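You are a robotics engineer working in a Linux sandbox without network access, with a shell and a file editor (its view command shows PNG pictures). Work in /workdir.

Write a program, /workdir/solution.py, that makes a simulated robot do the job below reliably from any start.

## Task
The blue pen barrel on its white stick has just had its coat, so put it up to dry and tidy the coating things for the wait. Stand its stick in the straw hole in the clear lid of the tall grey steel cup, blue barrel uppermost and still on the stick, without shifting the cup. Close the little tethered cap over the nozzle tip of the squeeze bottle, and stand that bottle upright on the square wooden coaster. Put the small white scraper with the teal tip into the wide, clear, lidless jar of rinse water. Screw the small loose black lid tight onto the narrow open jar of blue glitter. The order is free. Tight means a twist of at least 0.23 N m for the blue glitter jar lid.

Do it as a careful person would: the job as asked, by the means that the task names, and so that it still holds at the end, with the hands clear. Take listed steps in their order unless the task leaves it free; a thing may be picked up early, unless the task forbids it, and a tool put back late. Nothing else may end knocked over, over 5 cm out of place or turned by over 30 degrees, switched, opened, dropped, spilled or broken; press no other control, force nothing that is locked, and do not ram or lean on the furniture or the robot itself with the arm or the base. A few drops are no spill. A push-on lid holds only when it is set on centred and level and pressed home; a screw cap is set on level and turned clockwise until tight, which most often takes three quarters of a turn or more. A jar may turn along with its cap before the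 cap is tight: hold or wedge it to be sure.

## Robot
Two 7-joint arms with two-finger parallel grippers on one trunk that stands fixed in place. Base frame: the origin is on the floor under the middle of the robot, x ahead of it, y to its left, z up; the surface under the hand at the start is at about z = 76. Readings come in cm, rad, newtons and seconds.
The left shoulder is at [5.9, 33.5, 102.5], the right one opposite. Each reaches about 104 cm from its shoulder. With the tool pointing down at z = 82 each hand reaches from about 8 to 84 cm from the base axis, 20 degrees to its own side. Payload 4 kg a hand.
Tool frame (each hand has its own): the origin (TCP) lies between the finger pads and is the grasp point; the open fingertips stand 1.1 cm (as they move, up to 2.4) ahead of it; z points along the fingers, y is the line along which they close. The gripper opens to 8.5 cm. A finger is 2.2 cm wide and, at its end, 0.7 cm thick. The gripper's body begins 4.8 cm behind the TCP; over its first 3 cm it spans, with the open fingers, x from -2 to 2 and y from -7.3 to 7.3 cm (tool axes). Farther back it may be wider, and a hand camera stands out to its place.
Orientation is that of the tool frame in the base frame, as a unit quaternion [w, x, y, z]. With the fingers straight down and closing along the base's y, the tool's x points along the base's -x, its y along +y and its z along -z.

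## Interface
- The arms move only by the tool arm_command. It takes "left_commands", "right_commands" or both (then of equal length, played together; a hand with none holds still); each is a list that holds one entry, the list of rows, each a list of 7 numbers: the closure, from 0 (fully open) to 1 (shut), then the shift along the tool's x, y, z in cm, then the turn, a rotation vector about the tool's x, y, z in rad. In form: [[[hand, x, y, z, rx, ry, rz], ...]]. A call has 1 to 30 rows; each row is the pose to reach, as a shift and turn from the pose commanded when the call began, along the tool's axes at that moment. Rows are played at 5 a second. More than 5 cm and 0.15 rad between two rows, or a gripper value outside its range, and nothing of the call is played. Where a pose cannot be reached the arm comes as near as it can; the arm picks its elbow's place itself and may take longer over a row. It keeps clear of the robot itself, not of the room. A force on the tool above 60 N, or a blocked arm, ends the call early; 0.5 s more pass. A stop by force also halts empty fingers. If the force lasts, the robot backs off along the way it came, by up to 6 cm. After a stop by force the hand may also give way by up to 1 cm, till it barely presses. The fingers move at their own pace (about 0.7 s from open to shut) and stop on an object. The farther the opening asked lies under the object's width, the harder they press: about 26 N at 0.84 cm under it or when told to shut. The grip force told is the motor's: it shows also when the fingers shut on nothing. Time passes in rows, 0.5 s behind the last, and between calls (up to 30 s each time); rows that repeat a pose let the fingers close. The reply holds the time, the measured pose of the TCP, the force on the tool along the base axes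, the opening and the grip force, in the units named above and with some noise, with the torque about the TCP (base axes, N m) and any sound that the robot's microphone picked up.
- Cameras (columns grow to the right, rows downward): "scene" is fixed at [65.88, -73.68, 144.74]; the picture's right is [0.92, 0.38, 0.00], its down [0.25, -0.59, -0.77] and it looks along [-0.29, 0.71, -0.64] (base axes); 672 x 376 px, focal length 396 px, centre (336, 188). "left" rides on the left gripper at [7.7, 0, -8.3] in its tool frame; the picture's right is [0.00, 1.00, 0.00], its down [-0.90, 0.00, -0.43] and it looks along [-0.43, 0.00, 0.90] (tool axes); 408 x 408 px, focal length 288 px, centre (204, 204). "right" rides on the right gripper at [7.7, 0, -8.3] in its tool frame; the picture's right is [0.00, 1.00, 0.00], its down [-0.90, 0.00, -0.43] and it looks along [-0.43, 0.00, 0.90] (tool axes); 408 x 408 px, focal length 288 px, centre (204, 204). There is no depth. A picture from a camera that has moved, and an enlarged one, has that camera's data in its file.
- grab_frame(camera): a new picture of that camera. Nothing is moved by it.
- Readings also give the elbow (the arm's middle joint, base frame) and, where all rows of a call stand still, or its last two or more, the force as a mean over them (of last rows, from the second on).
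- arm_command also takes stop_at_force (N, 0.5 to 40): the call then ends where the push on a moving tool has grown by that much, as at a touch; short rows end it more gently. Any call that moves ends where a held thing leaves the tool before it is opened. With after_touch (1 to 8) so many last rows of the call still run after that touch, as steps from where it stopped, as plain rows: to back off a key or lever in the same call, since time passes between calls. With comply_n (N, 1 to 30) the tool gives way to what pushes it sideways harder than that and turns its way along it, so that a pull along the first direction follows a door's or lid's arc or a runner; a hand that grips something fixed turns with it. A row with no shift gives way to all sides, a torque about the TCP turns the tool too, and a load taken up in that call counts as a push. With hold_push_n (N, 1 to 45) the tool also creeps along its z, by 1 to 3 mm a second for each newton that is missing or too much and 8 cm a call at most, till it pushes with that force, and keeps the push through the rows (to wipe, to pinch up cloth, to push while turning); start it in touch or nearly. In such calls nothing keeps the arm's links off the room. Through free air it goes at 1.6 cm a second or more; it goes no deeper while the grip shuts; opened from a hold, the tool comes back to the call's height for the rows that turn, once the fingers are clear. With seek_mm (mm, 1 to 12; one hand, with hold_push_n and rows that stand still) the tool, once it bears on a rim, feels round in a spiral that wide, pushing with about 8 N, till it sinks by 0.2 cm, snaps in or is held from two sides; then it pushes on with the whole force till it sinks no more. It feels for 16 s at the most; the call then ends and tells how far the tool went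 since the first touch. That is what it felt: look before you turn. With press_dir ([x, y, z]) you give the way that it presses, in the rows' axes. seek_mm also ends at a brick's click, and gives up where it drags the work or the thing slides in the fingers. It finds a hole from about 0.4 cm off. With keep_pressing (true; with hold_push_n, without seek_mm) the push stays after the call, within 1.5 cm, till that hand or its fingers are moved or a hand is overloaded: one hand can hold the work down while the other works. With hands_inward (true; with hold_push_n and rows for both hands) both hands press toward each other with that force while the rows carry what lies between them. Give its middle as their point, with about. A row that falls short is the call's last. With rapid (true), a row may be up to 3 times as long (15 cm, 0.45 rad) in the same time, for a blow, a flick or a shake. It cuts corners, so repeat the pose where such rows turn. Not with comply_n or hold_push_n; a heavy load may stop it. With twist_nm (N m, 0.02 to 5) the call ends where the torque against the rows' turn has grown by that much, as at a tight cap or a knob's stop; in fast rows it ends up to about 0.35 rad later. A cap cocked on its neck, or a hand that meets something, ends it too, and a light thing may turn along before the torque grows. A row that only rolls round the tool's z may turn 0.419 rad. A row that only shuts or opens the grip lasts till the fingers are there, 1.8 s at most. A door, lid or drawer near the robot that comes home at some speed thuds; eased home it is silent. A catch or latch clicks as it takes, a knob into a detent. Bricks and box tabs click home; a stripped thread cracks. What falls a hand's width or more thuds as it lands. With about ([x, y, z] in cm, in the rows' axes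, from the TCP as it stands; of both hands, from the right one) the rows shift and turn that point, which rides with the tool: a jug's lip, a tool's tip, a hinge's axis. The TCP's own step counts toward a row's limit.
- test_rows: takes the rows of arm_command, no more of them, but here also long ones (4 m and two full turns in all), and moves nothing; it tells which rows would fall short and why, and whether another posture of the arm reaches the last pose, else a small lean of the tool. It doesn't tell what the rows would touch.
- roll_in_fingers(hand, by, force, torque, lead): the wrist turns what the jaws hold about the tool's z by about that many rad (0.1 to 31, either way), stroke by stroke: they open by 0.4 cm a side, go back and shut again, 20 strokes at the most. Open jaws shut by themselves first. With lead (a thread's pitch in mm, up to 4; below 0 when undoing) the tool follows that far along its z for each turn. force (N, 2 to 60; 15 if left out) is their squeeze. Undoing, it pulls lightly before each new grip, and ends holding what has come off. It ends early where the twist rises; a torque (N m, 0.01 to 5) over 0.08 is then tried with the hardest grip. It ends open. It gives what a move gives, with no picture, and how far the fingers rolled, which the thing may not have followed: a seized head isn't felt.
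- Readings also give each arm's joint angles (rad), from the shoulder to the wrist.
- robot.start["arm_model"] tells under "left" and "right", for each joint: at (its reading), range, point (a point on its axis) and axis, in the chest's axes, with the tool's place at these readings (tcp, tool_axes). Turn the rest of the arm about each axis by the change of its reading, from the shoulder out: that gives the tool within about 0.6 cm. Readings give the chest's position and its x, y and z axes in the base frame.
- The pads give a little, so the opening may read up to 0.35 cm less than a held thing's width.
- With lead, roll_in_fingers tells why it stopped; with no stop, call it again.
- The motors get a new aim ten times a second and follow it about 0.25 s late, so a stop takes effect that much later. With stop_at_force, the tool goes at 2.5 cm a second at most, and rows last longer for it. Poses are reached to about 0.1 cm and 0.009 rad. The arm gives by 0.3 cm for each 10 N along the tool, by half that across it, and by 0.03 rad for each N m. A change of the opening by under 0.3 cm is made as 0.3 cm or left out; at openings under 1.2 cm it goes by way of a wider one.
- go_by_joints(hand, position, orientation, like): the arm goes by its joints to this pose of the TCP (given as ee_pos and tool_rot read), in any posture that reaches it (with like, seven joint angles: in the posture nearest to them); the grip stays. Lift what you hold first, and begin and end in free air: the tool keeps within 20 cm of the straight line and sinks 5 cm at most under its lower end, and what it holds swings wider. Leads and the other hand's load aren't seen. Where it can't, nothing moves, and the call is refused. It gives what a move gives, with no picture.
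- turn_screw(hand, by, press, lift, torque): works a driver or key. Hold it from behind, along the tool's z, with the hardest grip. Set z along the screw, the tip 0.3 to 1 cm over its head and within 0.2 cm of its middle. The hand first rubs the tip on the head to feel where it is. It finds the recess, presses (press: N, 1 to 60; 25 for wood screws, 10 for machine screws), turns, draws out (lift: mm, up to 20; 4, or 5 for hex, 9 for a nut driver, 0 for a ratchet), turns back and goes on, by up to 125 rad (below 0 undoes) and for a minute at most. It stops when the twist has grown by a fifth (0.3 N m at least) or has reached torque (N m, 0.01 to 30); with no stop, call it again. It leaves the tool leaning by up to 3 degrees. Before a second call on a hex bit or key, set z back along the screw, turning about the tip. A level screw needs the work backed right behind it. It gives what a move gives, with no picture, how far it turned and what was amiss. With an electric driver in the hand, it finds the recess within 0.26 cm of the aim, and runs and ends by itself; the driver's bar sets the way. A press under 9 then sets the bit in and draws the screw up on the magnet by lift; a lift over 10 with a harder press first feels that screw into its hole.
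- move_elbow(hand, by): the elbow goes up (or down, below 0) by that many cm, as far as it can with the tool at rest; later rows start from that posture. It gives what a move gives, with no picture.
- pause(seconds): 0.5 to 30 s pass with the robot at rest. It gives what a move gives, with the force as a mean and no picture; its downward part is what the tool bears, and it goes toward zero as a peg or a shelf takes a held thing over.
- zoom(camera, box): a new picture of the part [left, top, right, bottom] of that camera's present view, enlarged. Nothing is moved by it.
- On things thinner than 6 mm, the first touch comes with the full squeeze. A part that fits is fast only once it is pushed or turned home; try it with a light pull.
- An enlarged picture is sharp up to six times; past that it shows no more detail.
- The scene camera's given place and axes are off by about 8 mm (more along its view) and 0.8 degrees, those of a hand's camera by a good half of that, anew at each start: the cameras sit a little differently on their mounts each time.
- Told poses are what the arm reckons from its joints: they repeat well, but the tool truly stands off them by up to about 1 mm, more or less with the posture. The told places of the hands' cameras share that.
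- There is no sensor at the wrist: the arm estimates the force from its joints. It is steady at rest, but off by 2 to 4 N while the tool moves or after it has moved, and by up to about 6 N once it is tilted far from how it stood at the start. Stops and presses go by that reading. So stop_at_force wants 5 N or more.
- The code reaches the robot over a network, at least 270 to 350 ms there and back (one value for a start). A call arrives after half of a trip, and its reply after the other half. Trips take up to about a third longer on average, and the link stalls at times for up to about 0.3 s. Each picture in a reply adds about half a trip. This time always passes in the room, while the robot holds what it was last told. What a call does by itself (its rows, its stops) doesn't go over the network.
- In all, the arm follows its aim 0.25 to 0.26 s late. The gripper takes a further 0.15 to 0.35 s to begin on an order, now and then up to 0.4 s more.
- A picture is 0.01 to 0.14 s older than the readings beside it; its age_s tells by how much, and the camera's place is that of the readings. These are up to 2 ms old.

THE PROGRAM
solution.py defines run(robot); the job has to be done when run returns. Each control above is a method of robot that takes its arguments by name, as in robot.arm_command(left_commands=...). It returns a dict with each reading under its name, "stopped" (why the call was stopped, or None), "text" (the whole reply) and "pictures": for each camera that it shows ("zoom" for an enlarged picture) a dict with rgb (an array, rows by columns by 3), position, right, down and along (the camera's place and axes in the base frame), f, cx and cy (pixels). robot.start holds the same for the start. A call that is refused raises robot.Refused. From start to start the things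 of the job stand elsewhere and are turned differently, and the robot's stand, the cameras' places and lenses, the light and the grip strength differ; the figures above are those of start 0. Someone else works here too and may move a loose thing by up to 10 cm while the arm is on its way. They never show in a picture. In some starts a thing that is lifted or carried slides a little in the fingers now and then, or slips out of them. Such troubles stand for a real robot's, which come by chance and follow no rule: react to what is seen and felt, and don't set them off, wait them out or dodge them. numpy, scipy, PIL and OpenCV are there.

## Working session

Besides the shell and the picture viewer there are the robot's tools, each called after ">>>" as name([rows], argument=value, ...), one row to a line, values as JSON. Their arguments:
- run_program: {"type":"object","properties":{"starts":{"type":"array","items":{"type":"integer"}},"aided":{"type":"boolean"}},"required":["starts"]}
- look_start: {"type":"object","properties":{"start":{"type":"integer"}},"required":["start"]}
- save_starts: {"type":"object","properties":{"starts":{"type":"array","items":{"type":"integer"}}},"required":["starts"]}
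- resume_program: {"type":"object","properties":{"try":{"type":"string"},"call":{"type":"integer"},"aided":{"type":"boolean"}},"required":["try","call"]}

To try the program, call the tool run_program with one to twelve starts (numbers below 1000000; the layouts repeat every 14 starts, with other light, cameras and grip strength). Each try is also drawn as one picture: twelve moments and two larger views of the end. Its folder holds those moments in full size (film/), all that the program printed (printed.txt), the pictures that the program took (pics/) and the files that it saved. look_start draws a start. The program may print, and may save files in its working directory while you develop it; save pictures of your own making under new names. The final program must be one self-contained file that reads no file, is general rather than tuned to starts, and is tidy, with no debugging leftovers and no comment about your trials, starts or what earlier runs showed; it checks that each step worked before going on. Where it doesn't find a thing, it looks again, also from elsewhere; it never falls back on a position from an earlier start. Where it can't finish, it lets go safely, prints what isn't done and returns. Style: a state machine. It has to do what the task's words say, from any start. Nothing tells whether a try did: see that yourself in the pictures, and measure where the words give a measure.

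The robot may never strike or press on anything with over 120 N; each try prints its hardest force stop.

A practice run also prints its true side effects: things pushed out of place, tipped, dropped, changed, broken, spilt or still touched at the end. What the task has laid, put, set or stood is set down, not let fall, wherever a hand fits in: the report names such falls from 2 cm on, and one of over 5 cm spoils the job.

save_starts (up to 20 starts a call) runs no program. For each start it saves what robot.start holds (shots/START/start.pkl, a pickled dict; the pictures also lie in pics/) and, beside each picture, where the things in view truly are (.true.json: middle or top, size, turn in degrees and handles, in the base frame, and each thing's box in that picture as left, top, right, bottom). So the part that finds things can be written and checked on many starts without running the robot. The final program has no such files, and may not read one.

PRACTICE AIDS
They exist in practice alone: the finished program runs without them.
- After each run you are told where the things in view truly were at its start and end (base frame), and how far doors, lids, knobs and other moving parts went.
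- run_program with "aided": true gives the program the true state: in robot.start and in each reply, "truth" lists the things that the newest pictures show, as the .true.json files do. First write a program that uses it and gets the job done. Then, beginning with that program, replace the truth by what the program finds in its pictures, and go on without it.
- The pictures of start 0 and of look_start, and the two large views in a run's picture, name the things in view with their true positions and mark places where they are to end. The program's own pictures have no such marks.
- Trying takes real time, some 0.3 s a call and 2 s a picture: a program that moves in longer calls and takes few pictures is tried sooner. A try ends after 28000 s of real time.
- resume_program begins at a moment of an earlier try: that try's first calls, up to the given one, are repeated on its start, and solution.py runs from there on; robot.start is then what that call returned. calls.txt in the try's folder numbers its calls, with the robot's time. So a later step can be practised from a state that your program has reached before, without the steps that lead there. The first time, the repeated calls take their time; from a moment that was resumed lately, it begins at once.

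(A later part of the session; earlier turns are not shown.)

```bash
cd /workdir && mkdir -p tools view && cat > tools/mont.py <<'EOF'
import sys, cv2, numpy as np
def mont(files, out, cols=2, scale=1.0, labels=None):
    ims=[]
    for i,f in enumerate(files):
        im=cv2.imread(f) if isinstance(f,str) else f.copy()
        if scale!=1: im=cv2.resize(im,None,fx=scale,fy=scale,interpolation=cv2.INTER_CUBIC if scale>1 else cv2.INTER_AREA)
        lab=labels[i] if labels else (f[-28:] if isinstance(f,str) else str(i))
        cv2.putText(im,lab,(4,14),cv2.FONT_HERSHEY_SIMPLEX,0.45,(0,255,255),1)
        ims.append(im)
    h=max(i.shape[0] for i in ims); w=max(i.shape[1] for i in ims)
    rows=(len(ims)+cols-1)//cols
    M=np.zeros((rows*h,cols*w,3),np.uint8)
    for k,im in enumerate(ims):
        r,c=divmod(k,cols); M[r*h:r*h+im.shape[0],c*w:c*w+im.shape[1]]=im
    cv2.imwrite(out,M)
if __name__=='__main__':
    mont(sys.argv[4:],sys.argv[1],int(sys.argv[2]),float(sys.argv[3]))
EOF
python3 tools/mont.py view/a.png 1 2.5 shots/0/pics/000_scene.png
python3 tools/mont.py view/b.png 3 1 shots/{1,2,3,4,5,6,7,8,9,10,11,12}/pics/000_scene.png
python3 - <<'EOF'
import json,pickle
for s in range(14):
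    t=json.load(open(f'shots/{s}/pics/000_scene.true.json'))['things']
    d=pickle.load(open(f'shots/{s}/start.pkl','rb'))
    print('---',s,d['left_ee_pos'],d['right_ee_pos'],d['chest position'],d['pictures']['scene']['position'],d['pictures']['scene']['f'],d['pictures']['left']['f'])
    for o in t:
        if 'scrap' in o['name'] and 'paper' in o['name']: continue
        print('  ',{k:v for k,v in o.items() if k not in('box','moves','shut_open')})
EOF
```

```text
--- 0 [42.85, 16.67, 111.52] [35.31, -12.97, 115.4] [-0.01, -0.0, 102.48] [ 65.88 -73.68 144.74] 396.3 287.8
   {'name': 'bottle tip cap', 'centre': [60.4, -3.1, 94.4], 'handles': [[60.5, -2.9, 94.9]], 'axis': [-0.86, 0.51, 0.0], 'pivot': [59.4, -4.7, 93.3], 'now': 72.0}
   {'name': 'squeeze bottle', 'centre': [59.0, -5.4, 84.2], 'size': [6.1, 6.1, 16.2], 'yaw': -107.0, 'tilt': 0, 'foot_top_z': [76.1, 92.3]}
   {'name': 'wooden coaster', 'centre': [70.9, 13.1, 76.5], 'size': [10.0, 10.0, 0.8], 'yaw': 70.0, 'tilt': 0, 'foot_top_z': [76.1, 76.9]}
   {'name': 'silicone scraper', 'centre': [24.2, -12.6, 76.5], 'size': [10.8, 3.9, 1.0], 'yaw': 53.0, 'tilt': 0, 'foot_top_z': [76.0, 77.0]}
   {'name': 'rinse water jar', 'centre': [29.5, 31.0, 80.5], 'size': [7.2, 7.2, 9.0], 'yaw': -160.0, 'tilt': 0, 'foot_top_z': [76.0, 85.0]}
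   {'name': 'blue glitter jar', 'centre': [37.7, 14.6, 79.7], 'size': [4.0, 4.0, 7.5], 'yaw': 123.0, 'tilt': 0, 'foot_top_z': [76.0, 83.5]}
   {'name': 'pen stick', 'centre': [55.0, -28.2, 76.7], 'size': [0.7, 0.7, 19.0], 'yaw': 127.0, 'tilt': 90, 'foot_top_z': [76.4, 77.1]}
   {'name': 'drying cup straw hole', 'top': [43.0, -10.0, 83.9], 'size': [1.2, 1.2], 'yaw': -90.0}
   {'name': 'clear cup lid', 'centre': [43.0, -9.6, 93.2], 'size': [10.5, 9.6, 1.8], 'yaw': -90.0, 'tilt': 0, 'foot_top_z': [92.3, 94.0]}
--- 1 [38.84, 24.71, 115.88] [33.73, -54.0, 106.86] [0.01, -0.01, 102.47] [ 79.42  56.96 195.34] 516.5 287.8
   {'name': 'bottle tip cap', 'centre': [60.6, -9.3, 94.4], 'handles': [[60.8, -9.4, 94.9]], 'axis': [0.59, 0.81, 0.0], 'pivot': [59.1, -8.2, 93.3], 'now': 72.0}
   {'name': 'squeeze bottle', 'centre': [58.4, -7.7, 84.2], 'size': [6.1, 6.1, 16.2], 'yaw': 158.0, 'tilt': 0, 'foot_top_z': [76.1, 92.3]}
   {'name': 'wooden coaster', 'centre': [60.3, 11.5, 76.5], 'size': [10.0, 10.0, 0.8], 'yaw': -13.0, 'tilt': 0, 'foot_top_z': [76.1, 76.9]}
   {'name': 'silicone scraper', 'centre': [27.7, 15.1, 76.5], 'size': [10.8, 3.9, 1.0], 'yaw': -177.0, 'tilt': 0, 'foot_top_z': [76.0, 77.0]}
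   {'name': 'rinse water jar', 'centre': [32.9, 29.1, 80.5], 'size': [7.2, 7.2, 9.0], 'yaw': 158.0, 'tilt': 0, 'foot_top_z': [76.0, 85.0]}
   {'name': 'blue glitter jar', 'centre': [41.8, 31.4, 79.7], 'size': [4.0, 4.0, 7.5], 'yaw': -148.0, 'tilt': 0, 'foot_top_z': [76.0, 83.5]}
   {'name': 'pen stick', 'centre': [55.0, -28.2, 76.7], 'size': [0.7, 0.7, 19.0], 'yaw': 127.0, 'tilt': 90, 'foot_top_z': [76.4, 77.1]}
   {'name': 'tumbler', 'centre': [57.0, -56.9, 85.8], 'size': [7.3, 7.4, 12.0], 'yaw': -83.0, 'tilt': 90, 'foot_top_z': [82.2, 89.5]}
   {'name': 'left turner arm', 'centre': [55.2, -42.0, 85.8], 'axis': [-1.0, -0.03, 0.0], 'pivot': [79.4, -41.3, 85.8], 'now': 0.0}
   {'name': 'right turner arm', 'centre': [64.9, -55.9, 85.8], 'axis': [-0.99, -0.12, 0.0], 'pivot': [88.9, -53.0, 85.8], 'now': -0.0}
   {'name': 'blue glitter jar lid', 'centre': [44.0, 20.0, 76.6], 'size': [4.7, 4.7, 1.2], 'yaw': -90.0, 'tilt': 0, 'foot_top_z': [76.0, 77.2]}
   {'name': 'clear cup lid', 'centre': [43.0, -9.6, 93.2], 'size': [10.5, 9.6, 1.8], 'yaw': -90.0, 'tilt': 0, 'foot_top_z': [92.3, 94.0]}
   {'name': 'tile coaster', 'centre': [54.5, 28.5, 76.4], 'size': [10.0, 10.0, 0.8], 'yaw': -86.0, 'tilt': 0, 'foot_top_z': [76.0, 76.8]}
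   {'name': 'nozzle cap', 'centre': [58.4, -7.7, 93.5], 'size': [4.2, 4.2, 4.7], 'yaw': 158.0, 'tilt': 0, 'foot_top_z': [91.1, 95.9]}
--- 2 [40.07, 22.53, 110.18] [43.95, -13.65, 112.8] [0.01, 0.0, 102.48] [ 60.99  60.26 175.13] 514.0 287.8
   {'name': 'bottle tip cap', 'centre': [63.8, -0.1, 94.4], 'handles': [[63.7, 0.0, 94.9]], 'axis': [-0.83, -0.55, 0.0], 'pivot': [64.8, -1.7, 93.3], 'now': 72.0}
   {'name': 'squeeze bottle', 'centre': [65.3, -2.4, 84.2], 'size': [6.1, 6.1, 16.2], 'yaw': -43.0, 'tilt': 0, 'foot_top_z': [76.1, 92.3]}
   {'name': 'wooden coaster', 'centre': [69.4, 16.0, 76.5], 'size': [10.0, 10.0, 0.8], 'yaw': 76.0, 'tilt': 0, 'foot_top_z': [76.1, 76.9]}
   {'name': 'silicone scraper', 'centre': [34.5, -8.3, 76.5], 'size': [10.8, 3.9, 1.0], 'yaw': 80.0, 'tilt': 0, 'foot_top_z': [76.0, 77.0]}
   {'name': 'rinse water jar', 'centre': [29.3, 41.1, 80.5], 'size': [7.2, 7.2, 9.0], 'yaw': 136.0, 'tilt': 0, 'foot_top_z': [76.0, 85.0]}
   {'name': 'blue glitter jar', 'centre': [46.1, 10.9, 79.7], 'size': [4.0, 4.0, 7.5], 'yaw': 143.0, 'tilt': 0, 'foot_top_z': [76.0, 83.5]}
   {'name': 'pen stick', 'centre': [60.0, -23.2, 76.7], 'size': [0.7, 0.7, 19.0], 'yaw': 127.0, 'tilt': 90, 'foot_top_z': [76.4, 77.1]}
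   {'name': 'drying cup straw hole', 'top': [48.0, -5.0, 83.9], 'size': [1.2, 1.2], 'yaw': -90.0}
   {'name': 'clear cup lid', 'centre': [48.0, -4.6, 93.2], 'size': [10.5, 9.6, 1.8], 'yaw': -90.0, 'tilt': 0, 'foot_top_z': [92.3, 94.0]}
--- 3 [41.97, 18.76, 114.44] [40.52, -21.75, 117.14] [-0.02, -0.01, 102.49] [ 68.47  72.6  145.53] 493.5 287.8
   {'name': 'bottle tip cap', 'centre': [67.6, -11.7, 94.4], 'handles': [[67.4, -11.8, 94.9]], 'axis': [0.58, -0.81, 0.0], 'pivot': [69.1, -10.6, 93.3], 'now': 72.0}
   {'name': 'squeeze bottle', 'centre': [69.8, -10.1, 84.2], 'size': [6.1, 6.1, 16.2], 'yaw': 49.0, 'tilt': 0, 'foot_top_z': [76.1, 92.3]}
   {'name': 'wooden coaster', 'centre': [66.1, 9.1, 76.5], 'size': [10.0, 10.0, 0.8], 'yaw': 97.0, 'tilt': 0, 'foot_top_z': [76.1, 76.9]}
   {'name': 'silicone scraper', 'centre': [31.3, 8.0, 76.5], 'size': [10.8, 3.9, 1.0], 'yaw': 26.0, 'tilt': 0, 'foot_top_z': [76.0, 77.0]}
   {'name': 'rinse water jar', 'centre': [22.7, 31.3, 80.5], 'size': [7.2, 7.2, 9.0], 'yaw': 179.0, 'tilt': 0, 'foot_top_z': [76.0, 85.0]}
   {'name': 'blue glitter jar', 'centre': [34.3, -9.8, 79.7], 'size': [4.0, 4.0, 7.5], 'yaw': -91.0, 'tilt': 0, 'foot_top_z': [76.0, 83.5]}
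   {'name': 'pen stick', 'centre': [55.0, -28.2, 76.7], 'size': [0.7, 0.7, 19.0], 'yaw': 127.0, 'tilt': 90, 'foot_top_z': [76.4, 77.1]}
   {'name': 'drying cup straw hole', 'top': [43.0, -10.0, 83.9], 'size': [1.2, 1.2], 'yaw': -90.0}
   {'name': 'clear cup lid', 'centre': [43.0, -9.6, 93.2], 'size': [10.5, 9.6, 1.8], 'yaw': -90.0, 'tilt': 0, 'foot_top_z': [92.3, 94.0]}
--- 4 [38.29, 25.49, 112.41] [36.52, -8.95, 114.7] [0.01, -0.0, 102.47] [ 59.36  79.76 148.24] 442.5 287.8
   {'name': 'bottle tip cap', 'centre': [75.2, 15.5, 94.4], 'handles': [[75.3, 15.7, 94.9]], 'axis': [-0.89, 0.45, 0.0], 'pivot': [74.4, 13.8, 93.3], 'now': 72.0}
   {'name': 'squeeze bottle', 'centre': [74.0, 13.1, 84.2], 'size': [6.1, 6.1, 16.2], 'yaw': -103.0, 'tilt': 0, 'foot_top_z': [76.1, 92.3]}
   {'name': 'wooden coaster', 'centre': [61.5, -4.9, 76.5], 'size': [10.0, 10.0, 0.8], 'yaw': 125.0, 'tilt': 0, 'foot_top_z': [76.1, 76.9]}
   {'name': 'silicone scraper', 'centre': [44.7, 10.7, 76.5], 'size': [10.8, 3.9, 1.0], 'yaw': 18.0, 'tilt': 0, 'foot_top_z': [76.0, 77.0]}
   {'name': 'rinse water jar', 'centre': [41.5, 37.0, 80.5], 'size': [7.2, 7.2, 9.0], 'yaw': 159.0, 'tilt': 0, 'foot_top_z': [76.0, 85.0]}
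   {'name': 'blue glitter jar', 'centre': [30.6, 0.9, 79.7], 'size': [4.0, 4.0, 7.5], 'yaw': -167.0, 'tilt': 0, 'foot_top_z': [76.0, 83.5]}
   {'name': 'pen stick', 'centre': [55.0, -28.2, 76.7], 'size': [0.7, 0.7, 19.0], 'yaw': 127.0, 'tilt': 90, 'foot_top_z': [76.4, 77.1]}
   {'name': 'drying cup straw hole', 'top': [43.0, -10.0, 83.9], 'size': [1.2, 1.2], 'yaw': -90.0}
   {'name': 'clear cup lid', 'centre': [43.0, -9.6, 93.2], 'size': [10.5, 9.6, 1.8], 'yaw': -90.0, 'tilt': 0, 'foot_top_z': [92.3, 94.0]}
--- 5 [43.46, 15.11, 112.61] [43.77, -13.88, 111.14] [-0.01, -0.01, 102.5] [ 31.31 -65.61 162.32] 494.4 287.8
   {'name': 'bottle tip cap', 'centre': [65.1, -5.4, 94.4], 'handles': [[65.2, -5.3, 94.9]], 'axis': [-0.83, 0.55, 0.0], 'pivot': [64.1, -7.0, 93.3], 'now': 72.0}
   {'name': 'squeeze bottle', 'centre': [63.6, -7.7, 84.2], 'size': [6.1, 6.1, 16.2], 'yaw': -110.0, 'tilt': 0, 'foot_top_z': [76.1, 92.3]}
   {'name': 'wooden coaster', 'centre': [63.9, 12.1, 76.5], 'size': [10.0, 10.0, 0.8], 'yaw': -21.0, 'tilt': 0, 'foot_top_z': [76.1, 76.9]}
   {'name': 'silicone scraper', 'centre': [42.2, 10.3, 76.5], 'size': [10.8, 3.9, 1.0], 'yaw': 78.0, 'tilt': 0, 'foot_top_z': [76.0, 77.0]}
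   {'name': 'rinse water jar', 'centre': [28.2, 42.2, 80.5], 'size': [7.2, 7.2, 9.0], 'yaw': -27.0, 'tilt': 0, 'foot_top_z': [76.0, 85.0]}
   {'name': 'blue glitter jar', 'centre': [30.2, -6.2, 79.7], 'size': [4.0, 4.0, 7.5], 'yaw': -164.0, 'tilt': 0, 'foot_top_z': [76.0, 83.5]}
   {'name': 'pen stick', 'centre': [55.0, -28.2, 76.7], 'size': [0.7, 0.7, 19.0], 'yaw': 127.0, 'tilt': 90, 'foot_top_z': [76.4, 77.1]}
   {'name': 'drying cup straw hole', 'top': [43.0, -10.0, 83.9], 'size': [1.2, 1.2], 'yaw': -90.0}
   {'name': 'clear cup lid', 'centre': [43.0, -9.6, 93.2], 'size': [10.5, 9.6, 1.8], 'yaw': -90.0, 'tilt': 0, 'foot_top_z': [92.3, 94.0]}
--- 6 [37.37, 26.83, 118.29] [35.71, -11.75, 117.84] [0.02, -0.02, 102.48] [102.18 -14.35 168.27] 413.9 287.8
   {'name': 'bottle tip cap', 'centre': [78.2, 9.6, 94.4], 'handles': [[78.2, 9.4, 94.9]], 'axis': [1.0, 0.01, 0.0], 'pivot': [78.2, 11.4, 93.3], 'now': 72.0}
   {'name': 'squeeze bottle', 'centre': [78.2, 12.3, 84.2], 'size': [6.1, 6.1, 16.2], 'yaw': 105.0, 'tilt': 0, 'foot_top_z': [76.1, 92.3]}
   {'name': 'wooden coaster', 'centre': [64.8, 4.1, 76.5], 'size': [10.0, 10.0, 0.8], 'yaw': 40.0, 'tilt': 0, 'foot_top_z': [76.1, 76.9]}
   {'name': 'silicone scraper', 'centre': [38.8, 1.7, 76.5], 'size': [10.8, 3.9, 1.0], 'yaw': 124.0, 'tilt': 0, 'foot_top_z': [76.0, 77.0]}
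   {'name': 'rinse water jar', 'centre': [30.9, 30.6, 80.5], 'size': [7.2, 7.2, 9.0], 'yaw': -142.0, 'tilt': 0, 'foot_top_z': [76.0, 85.0]}
   {'name': 'blue glitter jar', 'centre': [37.9, 12.1, 79.7], 'size': [4.0, 4.0, 7.5], 'yaw': -122.0, 'tilt': 0, 'foot_top_z': [76.0, 83.5]}
   {'name': 'pen stick', 'centre': [60.0, -28.2, 76.7], 'size': [0.7, 0.7, 19.0], 'yaw': 127.0, 'tilt': 90, 'foot_top_z': [76.4, 77.1]}
   {'name': 'clear cup lid', 'centre': [48.0, -9.6, 93.2], 'size': [10.5, 9.6, 1.8], 'yaw': -90.0, 'tilt': 0, 'foot_top_z': [92.3, 94.0]}
--- 7 [41.98, 18.72, 110.5] [34.58, -14.86, 118.18] [0.0, 0.01, 102.47] [ 77.3  -69.37 144.13] 403.5 287.8
   {'name': 'bottle tip cap', 'centre': [66.4, -2.8, 94.4], 'handles': [[66.5, -2.7, 94.9]], 'axis': [-0.5, 0.87, 0.0], 'pivot': [64.7, -3.7, 93.3], 'now': 72.0}
   {'name': 'squeeze bottle', 'centre': [64.0, -4.1, 84.2], 'size': [6.1, 6.1, 16.2], 'yaw': -136.0, 'tilt': 0, 'foot_top_z': [76.1, 92.3]}
   {'name': 'wooden coaster', 'centre': [59.8, 12.8, 76.5], 'size': [10.0, 10.0, 0.8], 'yaw': 97.0, 'tilt': 0, 'foot_top_z': [76.1, 76.9]}
   {'name': 'silicone scraper', 'centre': [26.9, 7.0, 76.5], 'size': [10.8, 3.9, 1.0], 'yaw': 72.0, 'tilt': 0, 'foot_top_z': [76.0, 77.0]}
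   {'name': 'rinse water jar', 'centre': [25.1, 25.8, 80.5], 'size': [7.2, 7.2, 9.0], 'yaw': -61.0, 'tilt': 0, 'foot_top_z': [76.0, 85.0]}
   {'name': 'blue glitter jar', 'centre': [34.7, 8.9, 79.7], 'size': [4.0, 4.0, 7.5], 'yaw': -140.0, 'tilt': 0, 'foot_top_z': [76.0, 83.5]}
   {'name': 'pen stick', 'centre': [55.0, -28.2, 76.7], 'size': [0.7, 0.7, 19.0], 'yaw': 127.0, 'tilt': 90, 'foot_top_z': [76.4, 77.1]}
   {'name': 'drying cup straw hole', 'top': [43.0, -10.0, 83.9], 'size': [1.2, 1.2], 'yaw': -90.0}
   {'name': 'clear cup lid', 'centre': [43.0, -9.6, 93.2], 'size': [10.5, 9.6, 1.8], 'yaw': -90.0, 'tilt': 0, 'foot_top_z': [92.3, 94.0]}
--- 8 [41.24, 20.44, 114.19] [41.49, -19.82, 109.5] [0.0, -0.0, 102.47] [ 74.66  79.1  157.01] 489.6 287.8
   {'name': 'bottle tip cap', 'centre': [54.9, -9.8, 94.4], 'handles': [[54.7, -9.8, 94.9]], 'axis': [0.06, -1.0, 0.0], 'pivot': [56.7, -9.7, 93.3], 'now': 72.0}
   {'name': 'squeeze bottle', 'centre': [57.6, -9.6, 84.2], 'size': [6.1, 6.1, 16.2], 'yaw': 17.0, 'tilt': 0, 'foot_top_z': [76.1, 92.3]}
   {'name': 'wooden coaster', 'centre': [60.8, 2.5, 76.5], 'size': [10.0, 10.0, 0.8], 'yaw': 178.0, 'tilt': 0, 'foot_top_z': [76.1, 76.9]}
   {'name': 'silicone scraper', 'centre': [25.2, 12.4, 76.5], 'size': [10.8, 3.9, 1.0], 'yaw': -26.0, 'tilt': 0, 'foot_top_z': [76.0, 77.0]}
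   {'name': 'rinse water jar', 'centre': [33.5, 46.5, 80.5], 'size': [7.2, 7.2, 9.0], 'yaw': -54.0, 'tilt': 0, 'foot_top_z': [76.0, 85.0]}
   {'name': 'blue glitter jar', 'centre': [35.5, 0.4, 79.7], 'size': [4.0, 4.0, 7.5], 'yaw': 104.0, 'tilt': 0, 'foot_top_z': [76.0, 83.5]}
   {'name': 'pen stick', 'centre': [55.0, -28.2, 76.7], 'size': [0.7, 0.7, 19.0], 'yaw': 127.0, 'tilt': 90, 'foot_top_z': [76.4, 77.1]}
   {'name': 'drying cup straw hole', 'top': [43.0, -10.0, 83.9], 'size': [1.2, 1.2], 'yaw': -90.0}
   {'name': 'clear cup lid', 'centre': [43.0, -9.6, 93.2], 'size': [10.5, 9.6, 1.8], 'yaw': -90.0, 'tilt': 0, 'foot_top_z': [92.3, 94.0]}
--- 9 [35.53, 12.33, 114.9] [34.42, -15.06, 119.04] [-0.01, -0.01, 102.47] [ 93.92  39.41 171.6 ] 513.1 287.8
   {'name': 'bottle tip cap', 'centre': [61.5, -7.7, 94.4], 'handles': [[61.6, -7.6, 94.9]], 'axis': [-0.84, 0.54, 0.0], 'pivot': [60.5, -9.3, 93.3], 'now': 72.0}
   {'name': 'squeeze bottle', 'centre': [60.0, -10.0, 84.2], 'size': [6.1, 6.1, 16.2], 'yaw': -109.0, 'tilt': 0, 'foot_top_z': [76.1, 92.3]}
   {'name': 'wooden coaster', 'centre': [60.5, 9.4, 76.5], 'size': [10.0, 10.0, 0.8], 'yaw': -145.0, 'tilt': 0, 'foot_top_z': [76.1, 76.9]}
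   {'name': 'silicone scraper', 'centre': [33.6, 16.9, 76.5], 'size': [10.8, 3.9, 1.0], 'yaw': -153.0, 'tilt': 0, 'foot_top_z': [76.0, 77.0]}
   {'name': 'rinse water jar', 'centre': [34.6, 44.7, 80.5], 'size': [7.2, 7.2, 9.0], 'yaw': 60.0, 'tilt': 0, 'foot_top_z': [76.0, 85.0]}
   {'name': 'blue glitter jar', 'centre': [32.9, -3.8, 79.7], 'size': [4.0, 4.0, 7.5], 'yaw': 65.0, 'tilt': 0, 'foot_top_z': [76.0, 83.5]}
   {'name': 'pen stick', 'centre': [55.0, -28.2, 76.7], 'size': [0.7, 0.7, 19.0], 'yaw': 127.0, 'tilt': 90, 'foot_top_z': [76.4, 77.1]}
   {'name': 'drying cup straw hole', 'top': [43.0, -10.0, 83.9], 'size': [1.2, 1.2], 'yaw': -90.0}
   {'name': 'clear cup lid', 'centre': [43.0, -9.6, 93.2], 'size': [10.5, 9.6, 1.8], 'yaw': -90.0, 'tilt': 0, 'foot_top_z': [92.3, 94.0]}
--- 10 [36.03, 10.8, 117.64] [35.3, -13.04, 116.31] [0.0, 0.01, 102.47] [ 94.99  42.18 155.98] 479.4 287.8
   {'name': 'bottle tip cap', 'centre': [73.3, -2.9, 94.4], 'handles': [[73.4, -2.8, 94.9]], 'axis': [-0.84, 0.54, 0.0], 'pivot': [72.3, -4.5, 93.3], 'now': 72.0}
   {'name': 'squeeze bottle', 'centre': [71.8, -5.2, 84.2], 'size': [6.1, 6.1, 16.2], 'yaw': -109.0, 'tilt': 0, 'foot_top_z': [76.1, 92.3]}
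   {'name': 'wooden coaster', 'centre': [65.2, 5.3, 76.5], 'size': [10.0, 10.0, 0.8], 'yaw': 88.0, 'tilt': 0, 'foot_top_z': [76.1, 76.9]}
   {'name': 'silicone scraper', 'centre': [37.6, 6.9, 76.5], 'size': [10.8, 3.9, 1.0], 'yaw': -91.0, 'tilt': 0, 'foot_top_z': [76.0, 77.0]}
   {'name': 'rinse water jar', 'centre': [29.4, 29.1, 80.5], 'size': [7.2, 7.2, 9.0], 'yaw': -179.0, 'tilt': 0, 'foot_top_z': [76.0, 85.0]}
   {'name': 'blue glitter jar', 'centre': [24.9, -5.7, 79.7], 'size': [4.0, 4.0, 7.5], 'yaw': 41.0, 'tilt': 0, 'foot_top_z': [76.0, 83.5]}
   {'name': 'pen stick', 'centre': [55.0, -33.2, 76.7], 'size': [0.7, 0.7, 19.0], 'yaw': 127.0, 'tilt': 90, 'foot_top_z': [76.4, 77.1]}
   {'name': 'drying cup straw hole', 'top': [43.0, -15.0, 83.9], 'size': [1.2, 1.2], 'yaw': -90.0}
   {'name': 'clear cup lid', 'centre': [43.0, -14.6, 93.2], 'size': [10.5, 9.6, 1.8], 'yaw': -90.0, 'tilt': 0, 'foot_top_z': [92.3, 94.0]}
--- 11 [40.3, 22.2, 113.85] [35.24, -13.03, 116.3] [0.01, -0.01, 102.48] [ 57.84 -54.44 165.93] 391.4 287.8
   {'name': 'bottle tip cap', 'centre': [69.2, 1.7, 94.4], 'handles': [[69.0, 1.7, 94.9]], 'axis': [0.1, -0.99, 0.0], 'pivot': [71.1, 1.9, 93.3], 'now': 72.0}
   {'name': 'squeeze bottle', 'centre': [71.9, 2.0, 84.2], 'size': [6.1, 6.1, 16.2], 'yaw': 20.0, 'tilt': 0, 'foot_top_z': [76.1, 92.3]}
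   {'name': 'wooden coaster', 'centre': [60.0, 7.8, 76.5], 'size': [10.0, 10.0, 0.8], 'yaw': -100.0, 'tilt': 0, 'foot_top_z': [76.1, 76.9]}
   {'name': 'silicone scraper', 'centre': [28.0, 12.5, 76.5], 'size': [10.8, 3.9, 1.0], 'yaw': -75.0, 'tilt': 0, 'foot_top_z': [76.0, 77.0]}
   {'name': 'rinse water jar', 'centre': [35.8, 54.0, 80.5], 'size': [7.2, 7.2, 9.0], 'yaw': -178.0, 'tilt': 0, 'foot_top_z': [76.0, 85.0]}
   {'name': 'blue glitter jar', 'centre': [32.6, -0.1, 79.7], 'size': [4.0, 4.0, 7.5], 'yaw': 4.0, 'tilt': 0, 'foot_top_z': [76.0, 83.5]}
   {'name': 'pen stick', 'centre': [55.0, -23.2, 76.7], 'size': [0.7, 0.7, 19.0], 'yaw': 127.0, 'tilt': 90, 'foot_top_z': [76.4, 77.1]}
   {'name': 'clear cup lid', 'centre': [43.0, -4.6, 93.2], 'size': [10.5, 9.6, 1.8], 'yaw': -90.0, 'tilt': 0, 'foot_top_z': [92.3, 94.0]}
--- 12 [33.57, 16.98, 119.18] [35.27, -13.07, 119.45] [0.01, -0.0, 102.48] [ 58.01 -75.86 150.13] 381.0 287.8
   {'name': 'bottle tip cap', 'centre': [73.4, 11.5, 94.4], 'handles': [[73.5, 11.3, 94.9]], 'axis': [0.89, 0.46, 0.0], 'pivot': [72.5, 13.1, 93.3], 'now': 72.0}
   {'name': 'squeeze bottle', 'centre': [72.1, 13.9, 84.2], 'size': [6.1, 6.1, 16.2], 'yaw': 132.0, 'tilt': 0, 'foot_top_z': [76.1, 92.3]}
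   {'name': 'wooden coaster', 'centre': [59.7, 4.3, 76.5], 'size': [10.0, 10.0, 0.8], 'yaw': -159.0, 'tilt': 0, 'foot_top_z': [76.1, 76.9]}
   {'name': 'silicone scraper', 'centre': [30.2, -2.8, 76.5], 'size': [10.8, 3.9, 1.0], 'yaw': 168.0, 'tilt': 0, 'foot_top_z': [76.0, 77.0]}
   {'name': 'rinse water jar', 'centre': [43.5, 6.2, 80.5], 'size': [7.2, 7.2, 9.0], 'yaw': 159.0, 'tilt': 0, 'foot_top_z': [76.0, 85.0]}
   {'name': 'blue glitter jar', 'centre': [33.2, 11.3, 79.7], 'size': [4.0, 4.0, 7.5], 'yaw': 177.0, 'tilt': 0, 'foot_top_z': [76.0, 83.5]}
   {'name': 'pen stick', 'centre': [55.0, -28.2, 76.7], 'size': [0.7, 0.7, 19.0], 'yaw': 127.0, 'tilt': 90, 'foot_top_z': [76.4, 77.1]}
   {'name': 'drying cup straw hole', 'top': [43.0, -10.0, 83.9], 'size': [1.2, 1.2], 'yaw': -90.0}
   {'name': 'clear cup lid', 'centre': [43.0, -9.6, 93.2], 'size': [10.5, 9.6, 1.8], 'yaw': -90.0, 'tilt': 0, 'foot_top_z': [92.3, 94.0]}
--- 13 [43.43, 15.15, 110.9] [43.32, -15.4, 110.07] [0.01, 0.01, 102.49] [ 62.94  65.12 151.81] 469.6 287.8
   {'name': 'bottle tip cap', 'centre': [79.3, 4.2, 94.4], 'handles': [[79.5, 4.1, 94.9]], 'axis': [0.47, 0.88, 0.0], 'pivot': [77.6, 5.1, 93.3], 'now': 72.0}
   {'name': 'squeeze bottle', 'centre': [76.9, 5.5, 84.2], 'size': [6.1, 6.1, 16.2], 'yaw': 166.0, 'tilt': 0, 'foot_top_z': [76.1, 92.3]}
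   {'name': 'wooden coaster', 'centre': [68.7, -6.4, 76.5], 'size': [10.0, 10.0, 0.8], 'yaw': 16.0, 'tilt': 0, 'foot_top_z': [76.1, 76.9]}
   {'name': 'silicone scraper', 'centre': [50.9, 1.3, 76.5], 'size': [10.8, 3.9, 1.0], 'yaw': 34.0, 'tilt': 0, 'foot_top_z': [76.0, 77.0]}
   {'name': 'rinse water jar', 'centre': [37.4, 25.1, 80.5], 'size': [7.2, 7.2, 9.0], 'yaw': 92.0, 'tilt': 0, 'foot_top_z': [76.0, 85.0]}
   {'name': 'blue glitter jar', 'centre': [36.8, -16.6, 79.7], 'size': [4.0, 4.0, 7.5], 'yaw': 9.0, 'tilt': 0, 'foot_top_z': [76.0, 83.5]}
   {'name': 'pen stick', 'centre': [60.0, -33.2, 76.7], 'size': [0.7, 0.7, 19.0], 'yaw': 127.0, 'tilt': 90, 'foot_top_z': [76.4, 77.1]}
   {'name': 'clear cup lid', 'centre': [48.0, -14.6, 93.2], 'size': [10.5, 9.6, 1.8], 'yaw': -90.0, 'tilt': 0, 'foot_top_z': [92.3, 94.0]}
```

View /workdir/view/a.png

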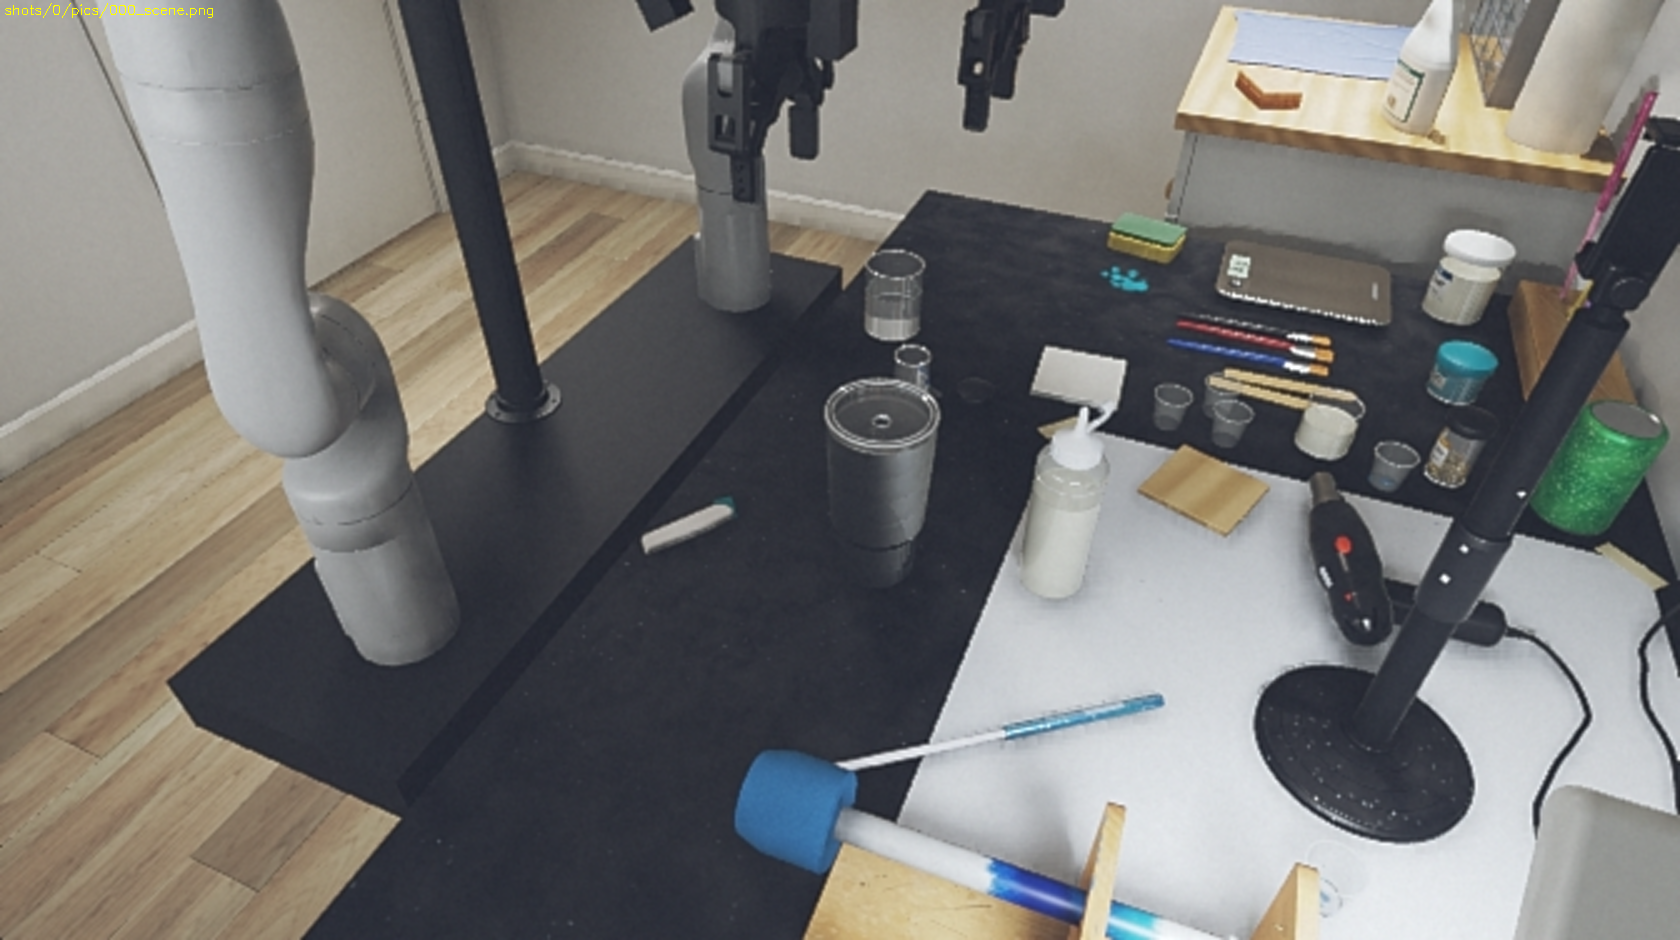

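View /workdir/view/b.png

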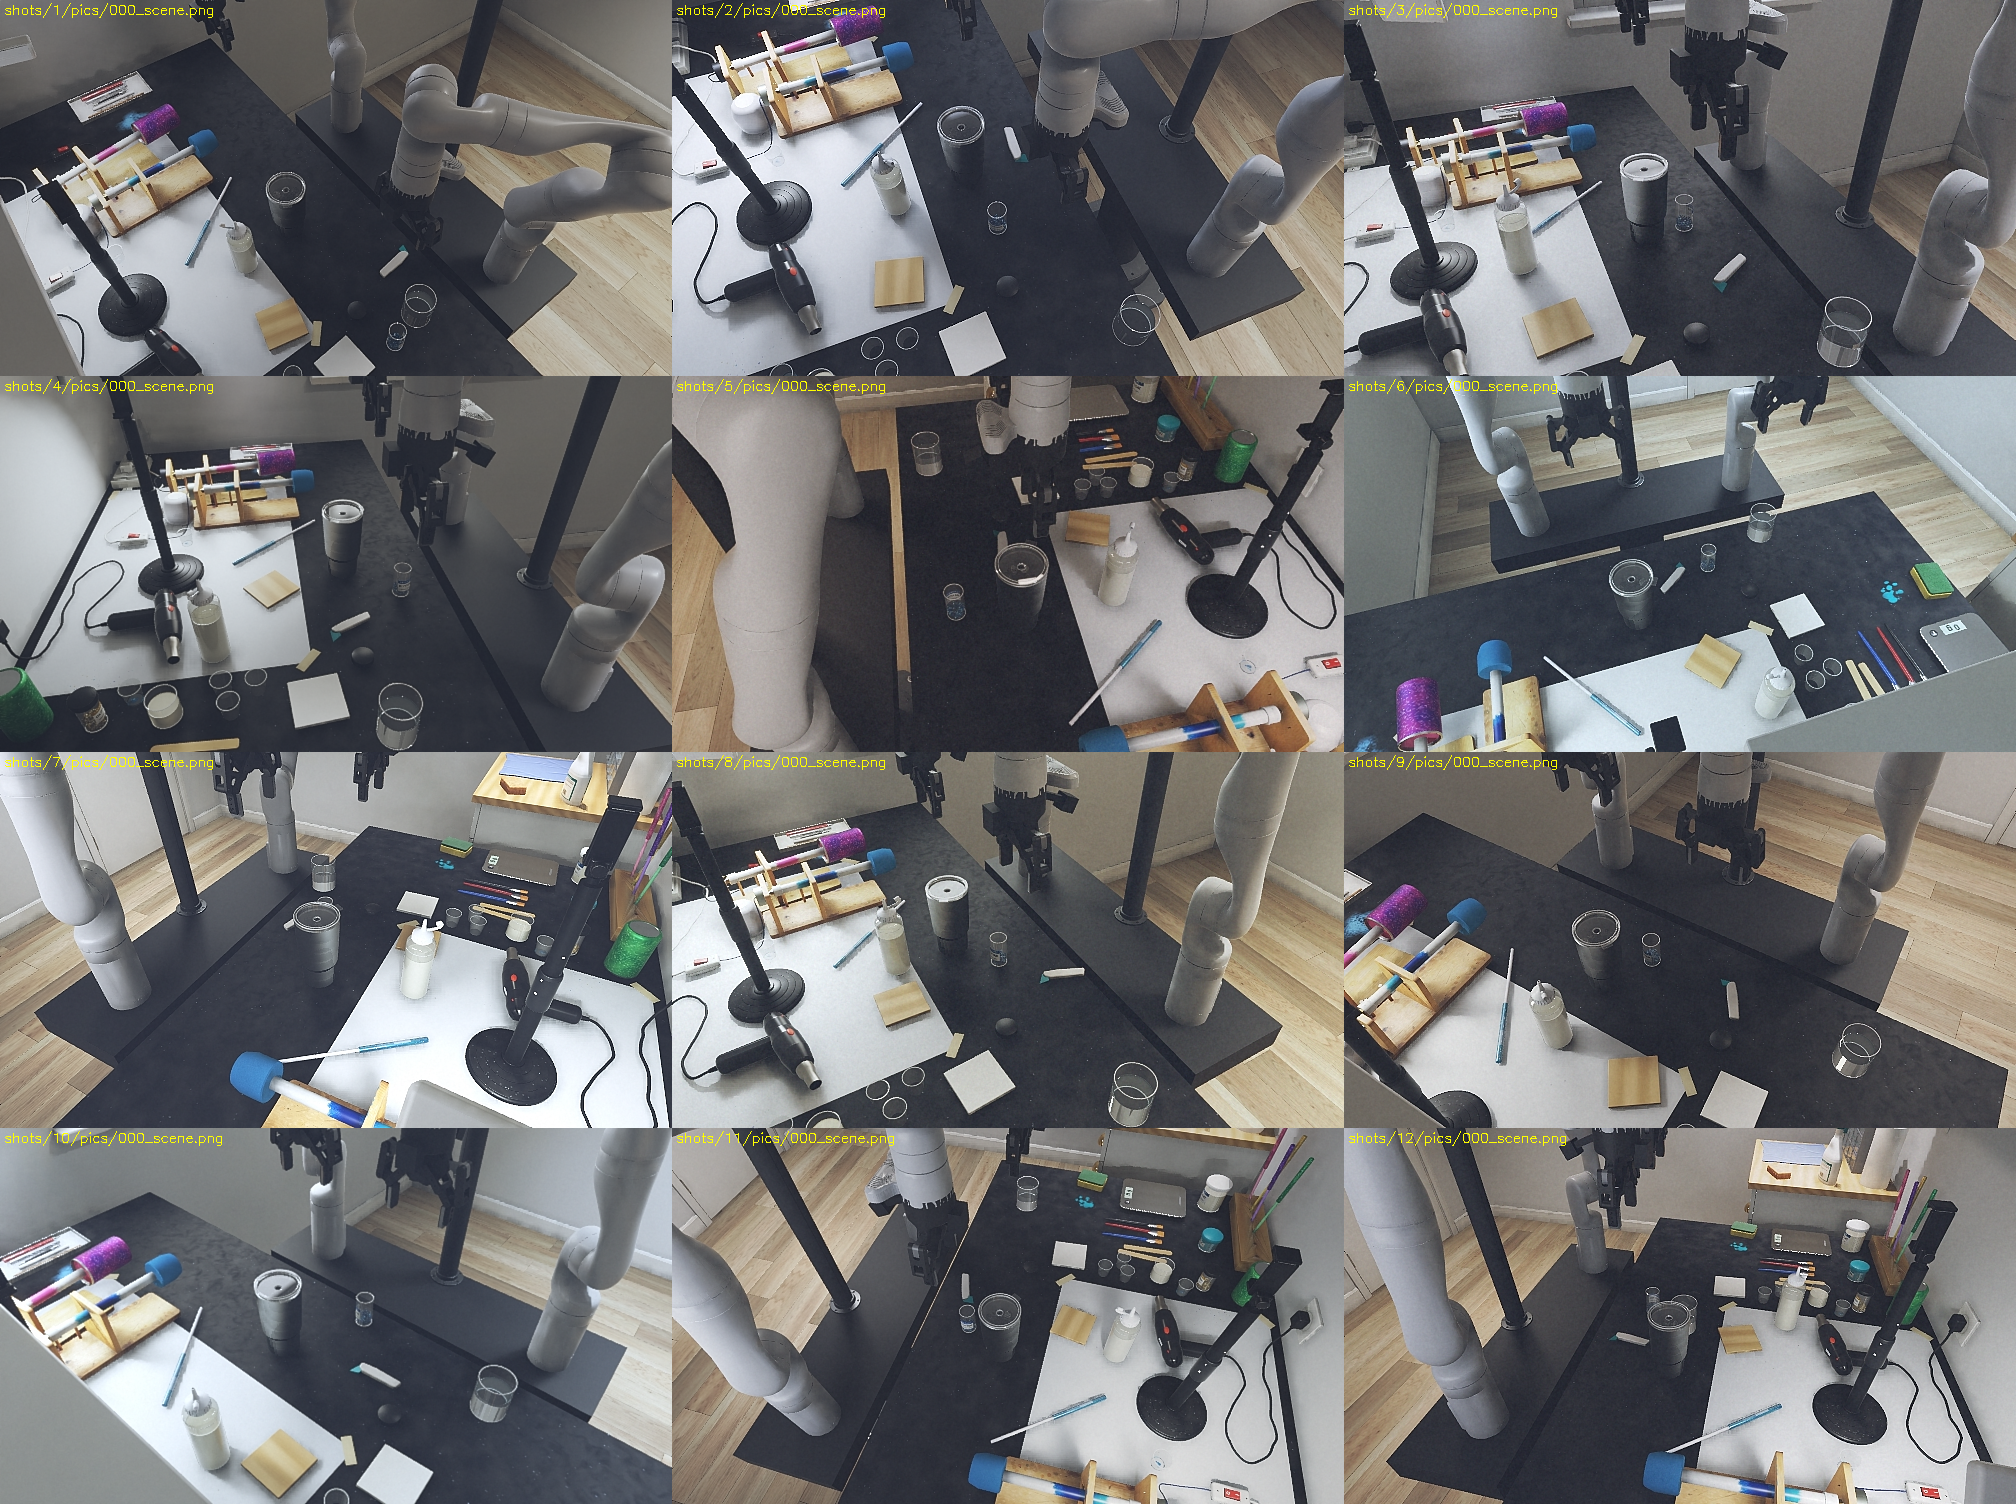

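```bash
cd /workdir && cat > solution.py <<'EOF'
import numpy as np, pickle
def proj(p, P):
    d=np.array(P)-p['position']; z=d@p['along']
    return p['cx']+p['f']*(d@p['right'])/z, p['cy']+p['f']*(d@p['down'])/z
def run(robot):
    s=robot.start
    print([k for k in s]); print(dir(robot))
    for t in s.get('truth',[]): print(t)
    for cam,P,h in [('scene',(59.5,-4.5,93),30),('scene',(43,-10,92),32),('scene',(37.7,14.6,80),30),('scene',(24.2,-12.6,76.5),30),('scene',(60,-23,76.7),70),
                    ('right',(59.5,-4.5,93),34),('right',(43,-10,93),50),('right',(24.2,-12.6,76.5),40),('left',(37.7,14.6,81),34),('left',(44,20,77),34),('right',(37.7,14.6,80),34)]:
        u,v=proj(s['pictures'][cam],P)
        H,W=s['pictures'][cam]['rgb'].shape[:2]
        u=min(max(u,h),W-h); v=min(max(v,h),H-h)
        r=robot.zoom(camera=cam,box=[int(u-h),int(v-h),int(u+h),int(v+h)])
        p=r['pictures']['zoom']
        print(r['text'], {k:(v if k!='rgb' else v.shape) for k,v in p.items()}, [k for k in r])
    r=robot.grab_frame(camera='left'); print(r['text'],[k for k in r])
    r=robot.test_rows(right_commands=[[[0,0,0,5,0,0,0],[0,-80,0,5,0,0,0]]]); print(r)
    r=robot.arm_command(right_commands=[[[0,0,0,1,0,0,0],[1,0,0,1,0,0,0]]]); print(r['text'],[k for k in r], list(r['pictures']))
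    r=robot.pause(seconds=0.5); print(r['text'],[k for k in r], list(r['pictures']))
EOF
```

```text
(no output)
```

>>> run_program(starts=[0], aided=true)

```text
start 0: the program ran to its end; ended at 12 s after 15 calls; force stops 0; side effects: none; picture: runs/002_start0/film.png
truly, at the start (base frame, cm): bottle tip cap middle [60.4, -3.1, 94.4], turned to 72.0 degrees (shut 0.0, open 100.0); squeeze bottle middle [59.0, -5.4, 84.2], turned -107.0 degrees; wooden coaster middle [70.9, 13.1, 76.5], turned 70.0 degrees; silicone scraper middle [24.2, -12.6, 76.5], turned 53.0 degrees; rinse water jar middle [29.5, 31.0, 80.5], turned -160.0 degrees; blue glitter jar middle [37.7, 14.6, 79.7], turned 123.0 degrees; pen stick middle [55.0, -28.2, 76.7], turned 127.0 degrees; drying cup straw hole top [43.0, -10.0, 83.9], turned -90.0 degrees; clear cup lid middle [43.0, -9.6, 93.2], turned -90.0 degrees; crumpled paper scrap middle [40.2, -8.9, 89.0], turned -51.0 degrees; crumpled paper scrap middle [41.8, -13.0, 88.6], turned -119.0 degrees; crumpled paper scrap middle [41.8, -7.4, 89.1], turned 116.0 degrees; crumpled paper scrap middle [44.3, -12.9, 88.7], turned -26.0 degrees; crumpled paper scrap middle [44.3, -7.1, 88.7], turned -142.0 degrees; crumpled paper scrap middle [43.1, -13.2, 87.3], turned 100.0 degrees; crumpled paper scrap middle [42.8, -6.8, 87.6], turned 100.0 degrees
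truly, at the end (base frame, cm): bottle tip cap middle [60.4, -3.1, 94.4], turned to 72.0 degrees (shut 0.0, open 100.0); squeeze bottle middle [59.0, -5.4, 84.2], turned -107.0 degrees; wooden coaster middle [70.9, 13.1, 76.5], turned 70.0 degrees; silicone scraper middle [24.2, -12.6, 76.5], turned 53.0 degrees; rinse water jar middle [29.5, 31.0, 80.5], turned -160.0 degrees; blue glitter jar middle [37.7, 14.6, 79.7], turned 123.0 degrees; pen stick middle [55.0, -28.2, 76.7], turned 127.0 degrees; drying cup straw hole top [43.0, -10.0, 83.9], turned -90.0 degrees; clear cup lid middle [43.0, -9.6, 93.2], turned -90.0 degrees; crumpled paper scrap middle [40.2, -8.9, 89.0], turned -51.0 degrees; crumpled paper scrap middle [41.8, -13.0, 88.6], turned -119.0 degrees; crumpled paper scrap middle [41.8, -7.4, 89.1], turned 116.0 degrees; crumpled paper scrap middle [44.3, -12.9, 88.7], turned -26.0 degrees; crumpled paper scrap middle [44.3, -7.1, 88.7], turned -142.0 degrees; crumpled paper scrap middle [43.1, -13.2, 87.3], turned 100.0 degrees; crumpled paper scrap middle [42.8, -6.8, 87.6], turned 100.0 degrees
truly, parts that move: bottle tip cap turns from 0 (shut) to 100 (open) degrees: 72 at the start, 72 to 72 on the way, 72 at the end
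yaw': 100.0, 'tilt': 118, 'foot_top_z': [85.9, 89.2]}], 'pictures': {}}
clock: 10.1
left_ee_pos: [42.85, 16.67, 111.52]
left_tool_rot: [0.0, 0.0, 1.0, -0.002]
left_wrist_force: [0.2, 0.1, 0.0]
left_ft_torque: [-0.02, 0.03, -0.01]
left_gripper_width: 8.52
left_finger_force: 0.0
left_joint angles: [-0.22, 0.323, -0.904, 1.374, 0.25, 1.56, 2.482]
left_elbow: [18.4, 36.6, 142.5]
right_ee_pos: [35.32, -12.94, 114.43]
right_tool_rot: [0.0, 0.0, 1.0, 0.0]
right_wrist_force: [1.0, -0.2, 1.1]
right_ft_torque: [0.03, 0.18, 0.05]
right_gripper_width: 0.0
right_finger_force: 20.5
right_joint angles: [0.363, 0.108, -0.267, 1.433, 0.03, 1.604, 2.513]
right_elbow: [10.31, -32.01, 144.3]
right joints allow a turn about the tool's z of: [5.585, -0.524]
chest position: [-0.01, -0.0, 102.48]
chest axes: [[1.0, 0.0, 0.0], [0.0, 1.0, 0.0], [0.0, 0.0, 1.0]] ['stopped', 'text', 'clock', 'left_ee_pos', 'left_tool_rot', 'left_wrist_force', 'left_ft_torque', 'left_gripper_width', 'left_finger_force', 'left_joint angles', 'left_elbow', 'right_ee_pos', 'right_tool_rot', 'right_wrist_force', 'right_ft_torque', 'right_gripper_width', 'right_finger_force', 'right_joint angles', 'right_elbow', "right joints allow a turn about the tool's z of", 'chest position', 'chest axes', 'truth', 'pictures'] []
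clock: 11.5
left_ee_pos: [42.85, 16.67, 111.52]
left_tool_rot: [0.0, 0.0, 1.0, -0.002]
left_wrist_force: [0.0, 0.0, 0.1]
left_mean force: [0.03, -0.01, 0.03]
left_ft_torque: [-0.01, -0.01, 0.0]
left_gripper_width: 8.52
left_finger_force: 0.1
left_joint angles: [-0.22, 0.323, -0.904, 1.374, 0.25, 1.56, 2.482]
left_elbow: [18.4, 36.6, 142.5]
right_ee_pos: [35.32, -12.94, 114.42]
right_tool_rot: [0.0, 0.0, 1.0, 0.0]
right_wrist_force: [1.0, -0.2, 1.1]
right_mean force: [0.99, -0.2, 1.12]
right_ft_torque: [0.03, 0.19, 0.05]
right_gripper_width: 0.0
right_finger_force: 21.4
right_joint angles: [0.363, 0.108, -0.267, 1.433, 0.03, 1.604, 2.513]
right_elbow: [10.31, -32.01, 144.3]
chest position: [-0.01, -0.0, 102.48]
chest axes: [[1.0, 0.0, 0.0], [0.0, 1.0, 0.0], [0.0, 0.0, 1.0]] ['stopped', 'text', 'clock', 'left_ee_pos', 'left_tool_rot', 'left_wrist_force', 'left_mean force', 'left_ft_torque', 'left_gripper_width', 'left_finger_force', 'left_joint angles', 'left_elbow', 'right_ee_pos', 'right_tool_rot', 'right_wrist_force', 'right_mean force', 'right_ft_torque', 'right_gripper_width', 'right_finger_force', 'right_joint angles', 'right_elbow', 'chest position', 'chest axes', 'truth', 'pictures'] []
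```

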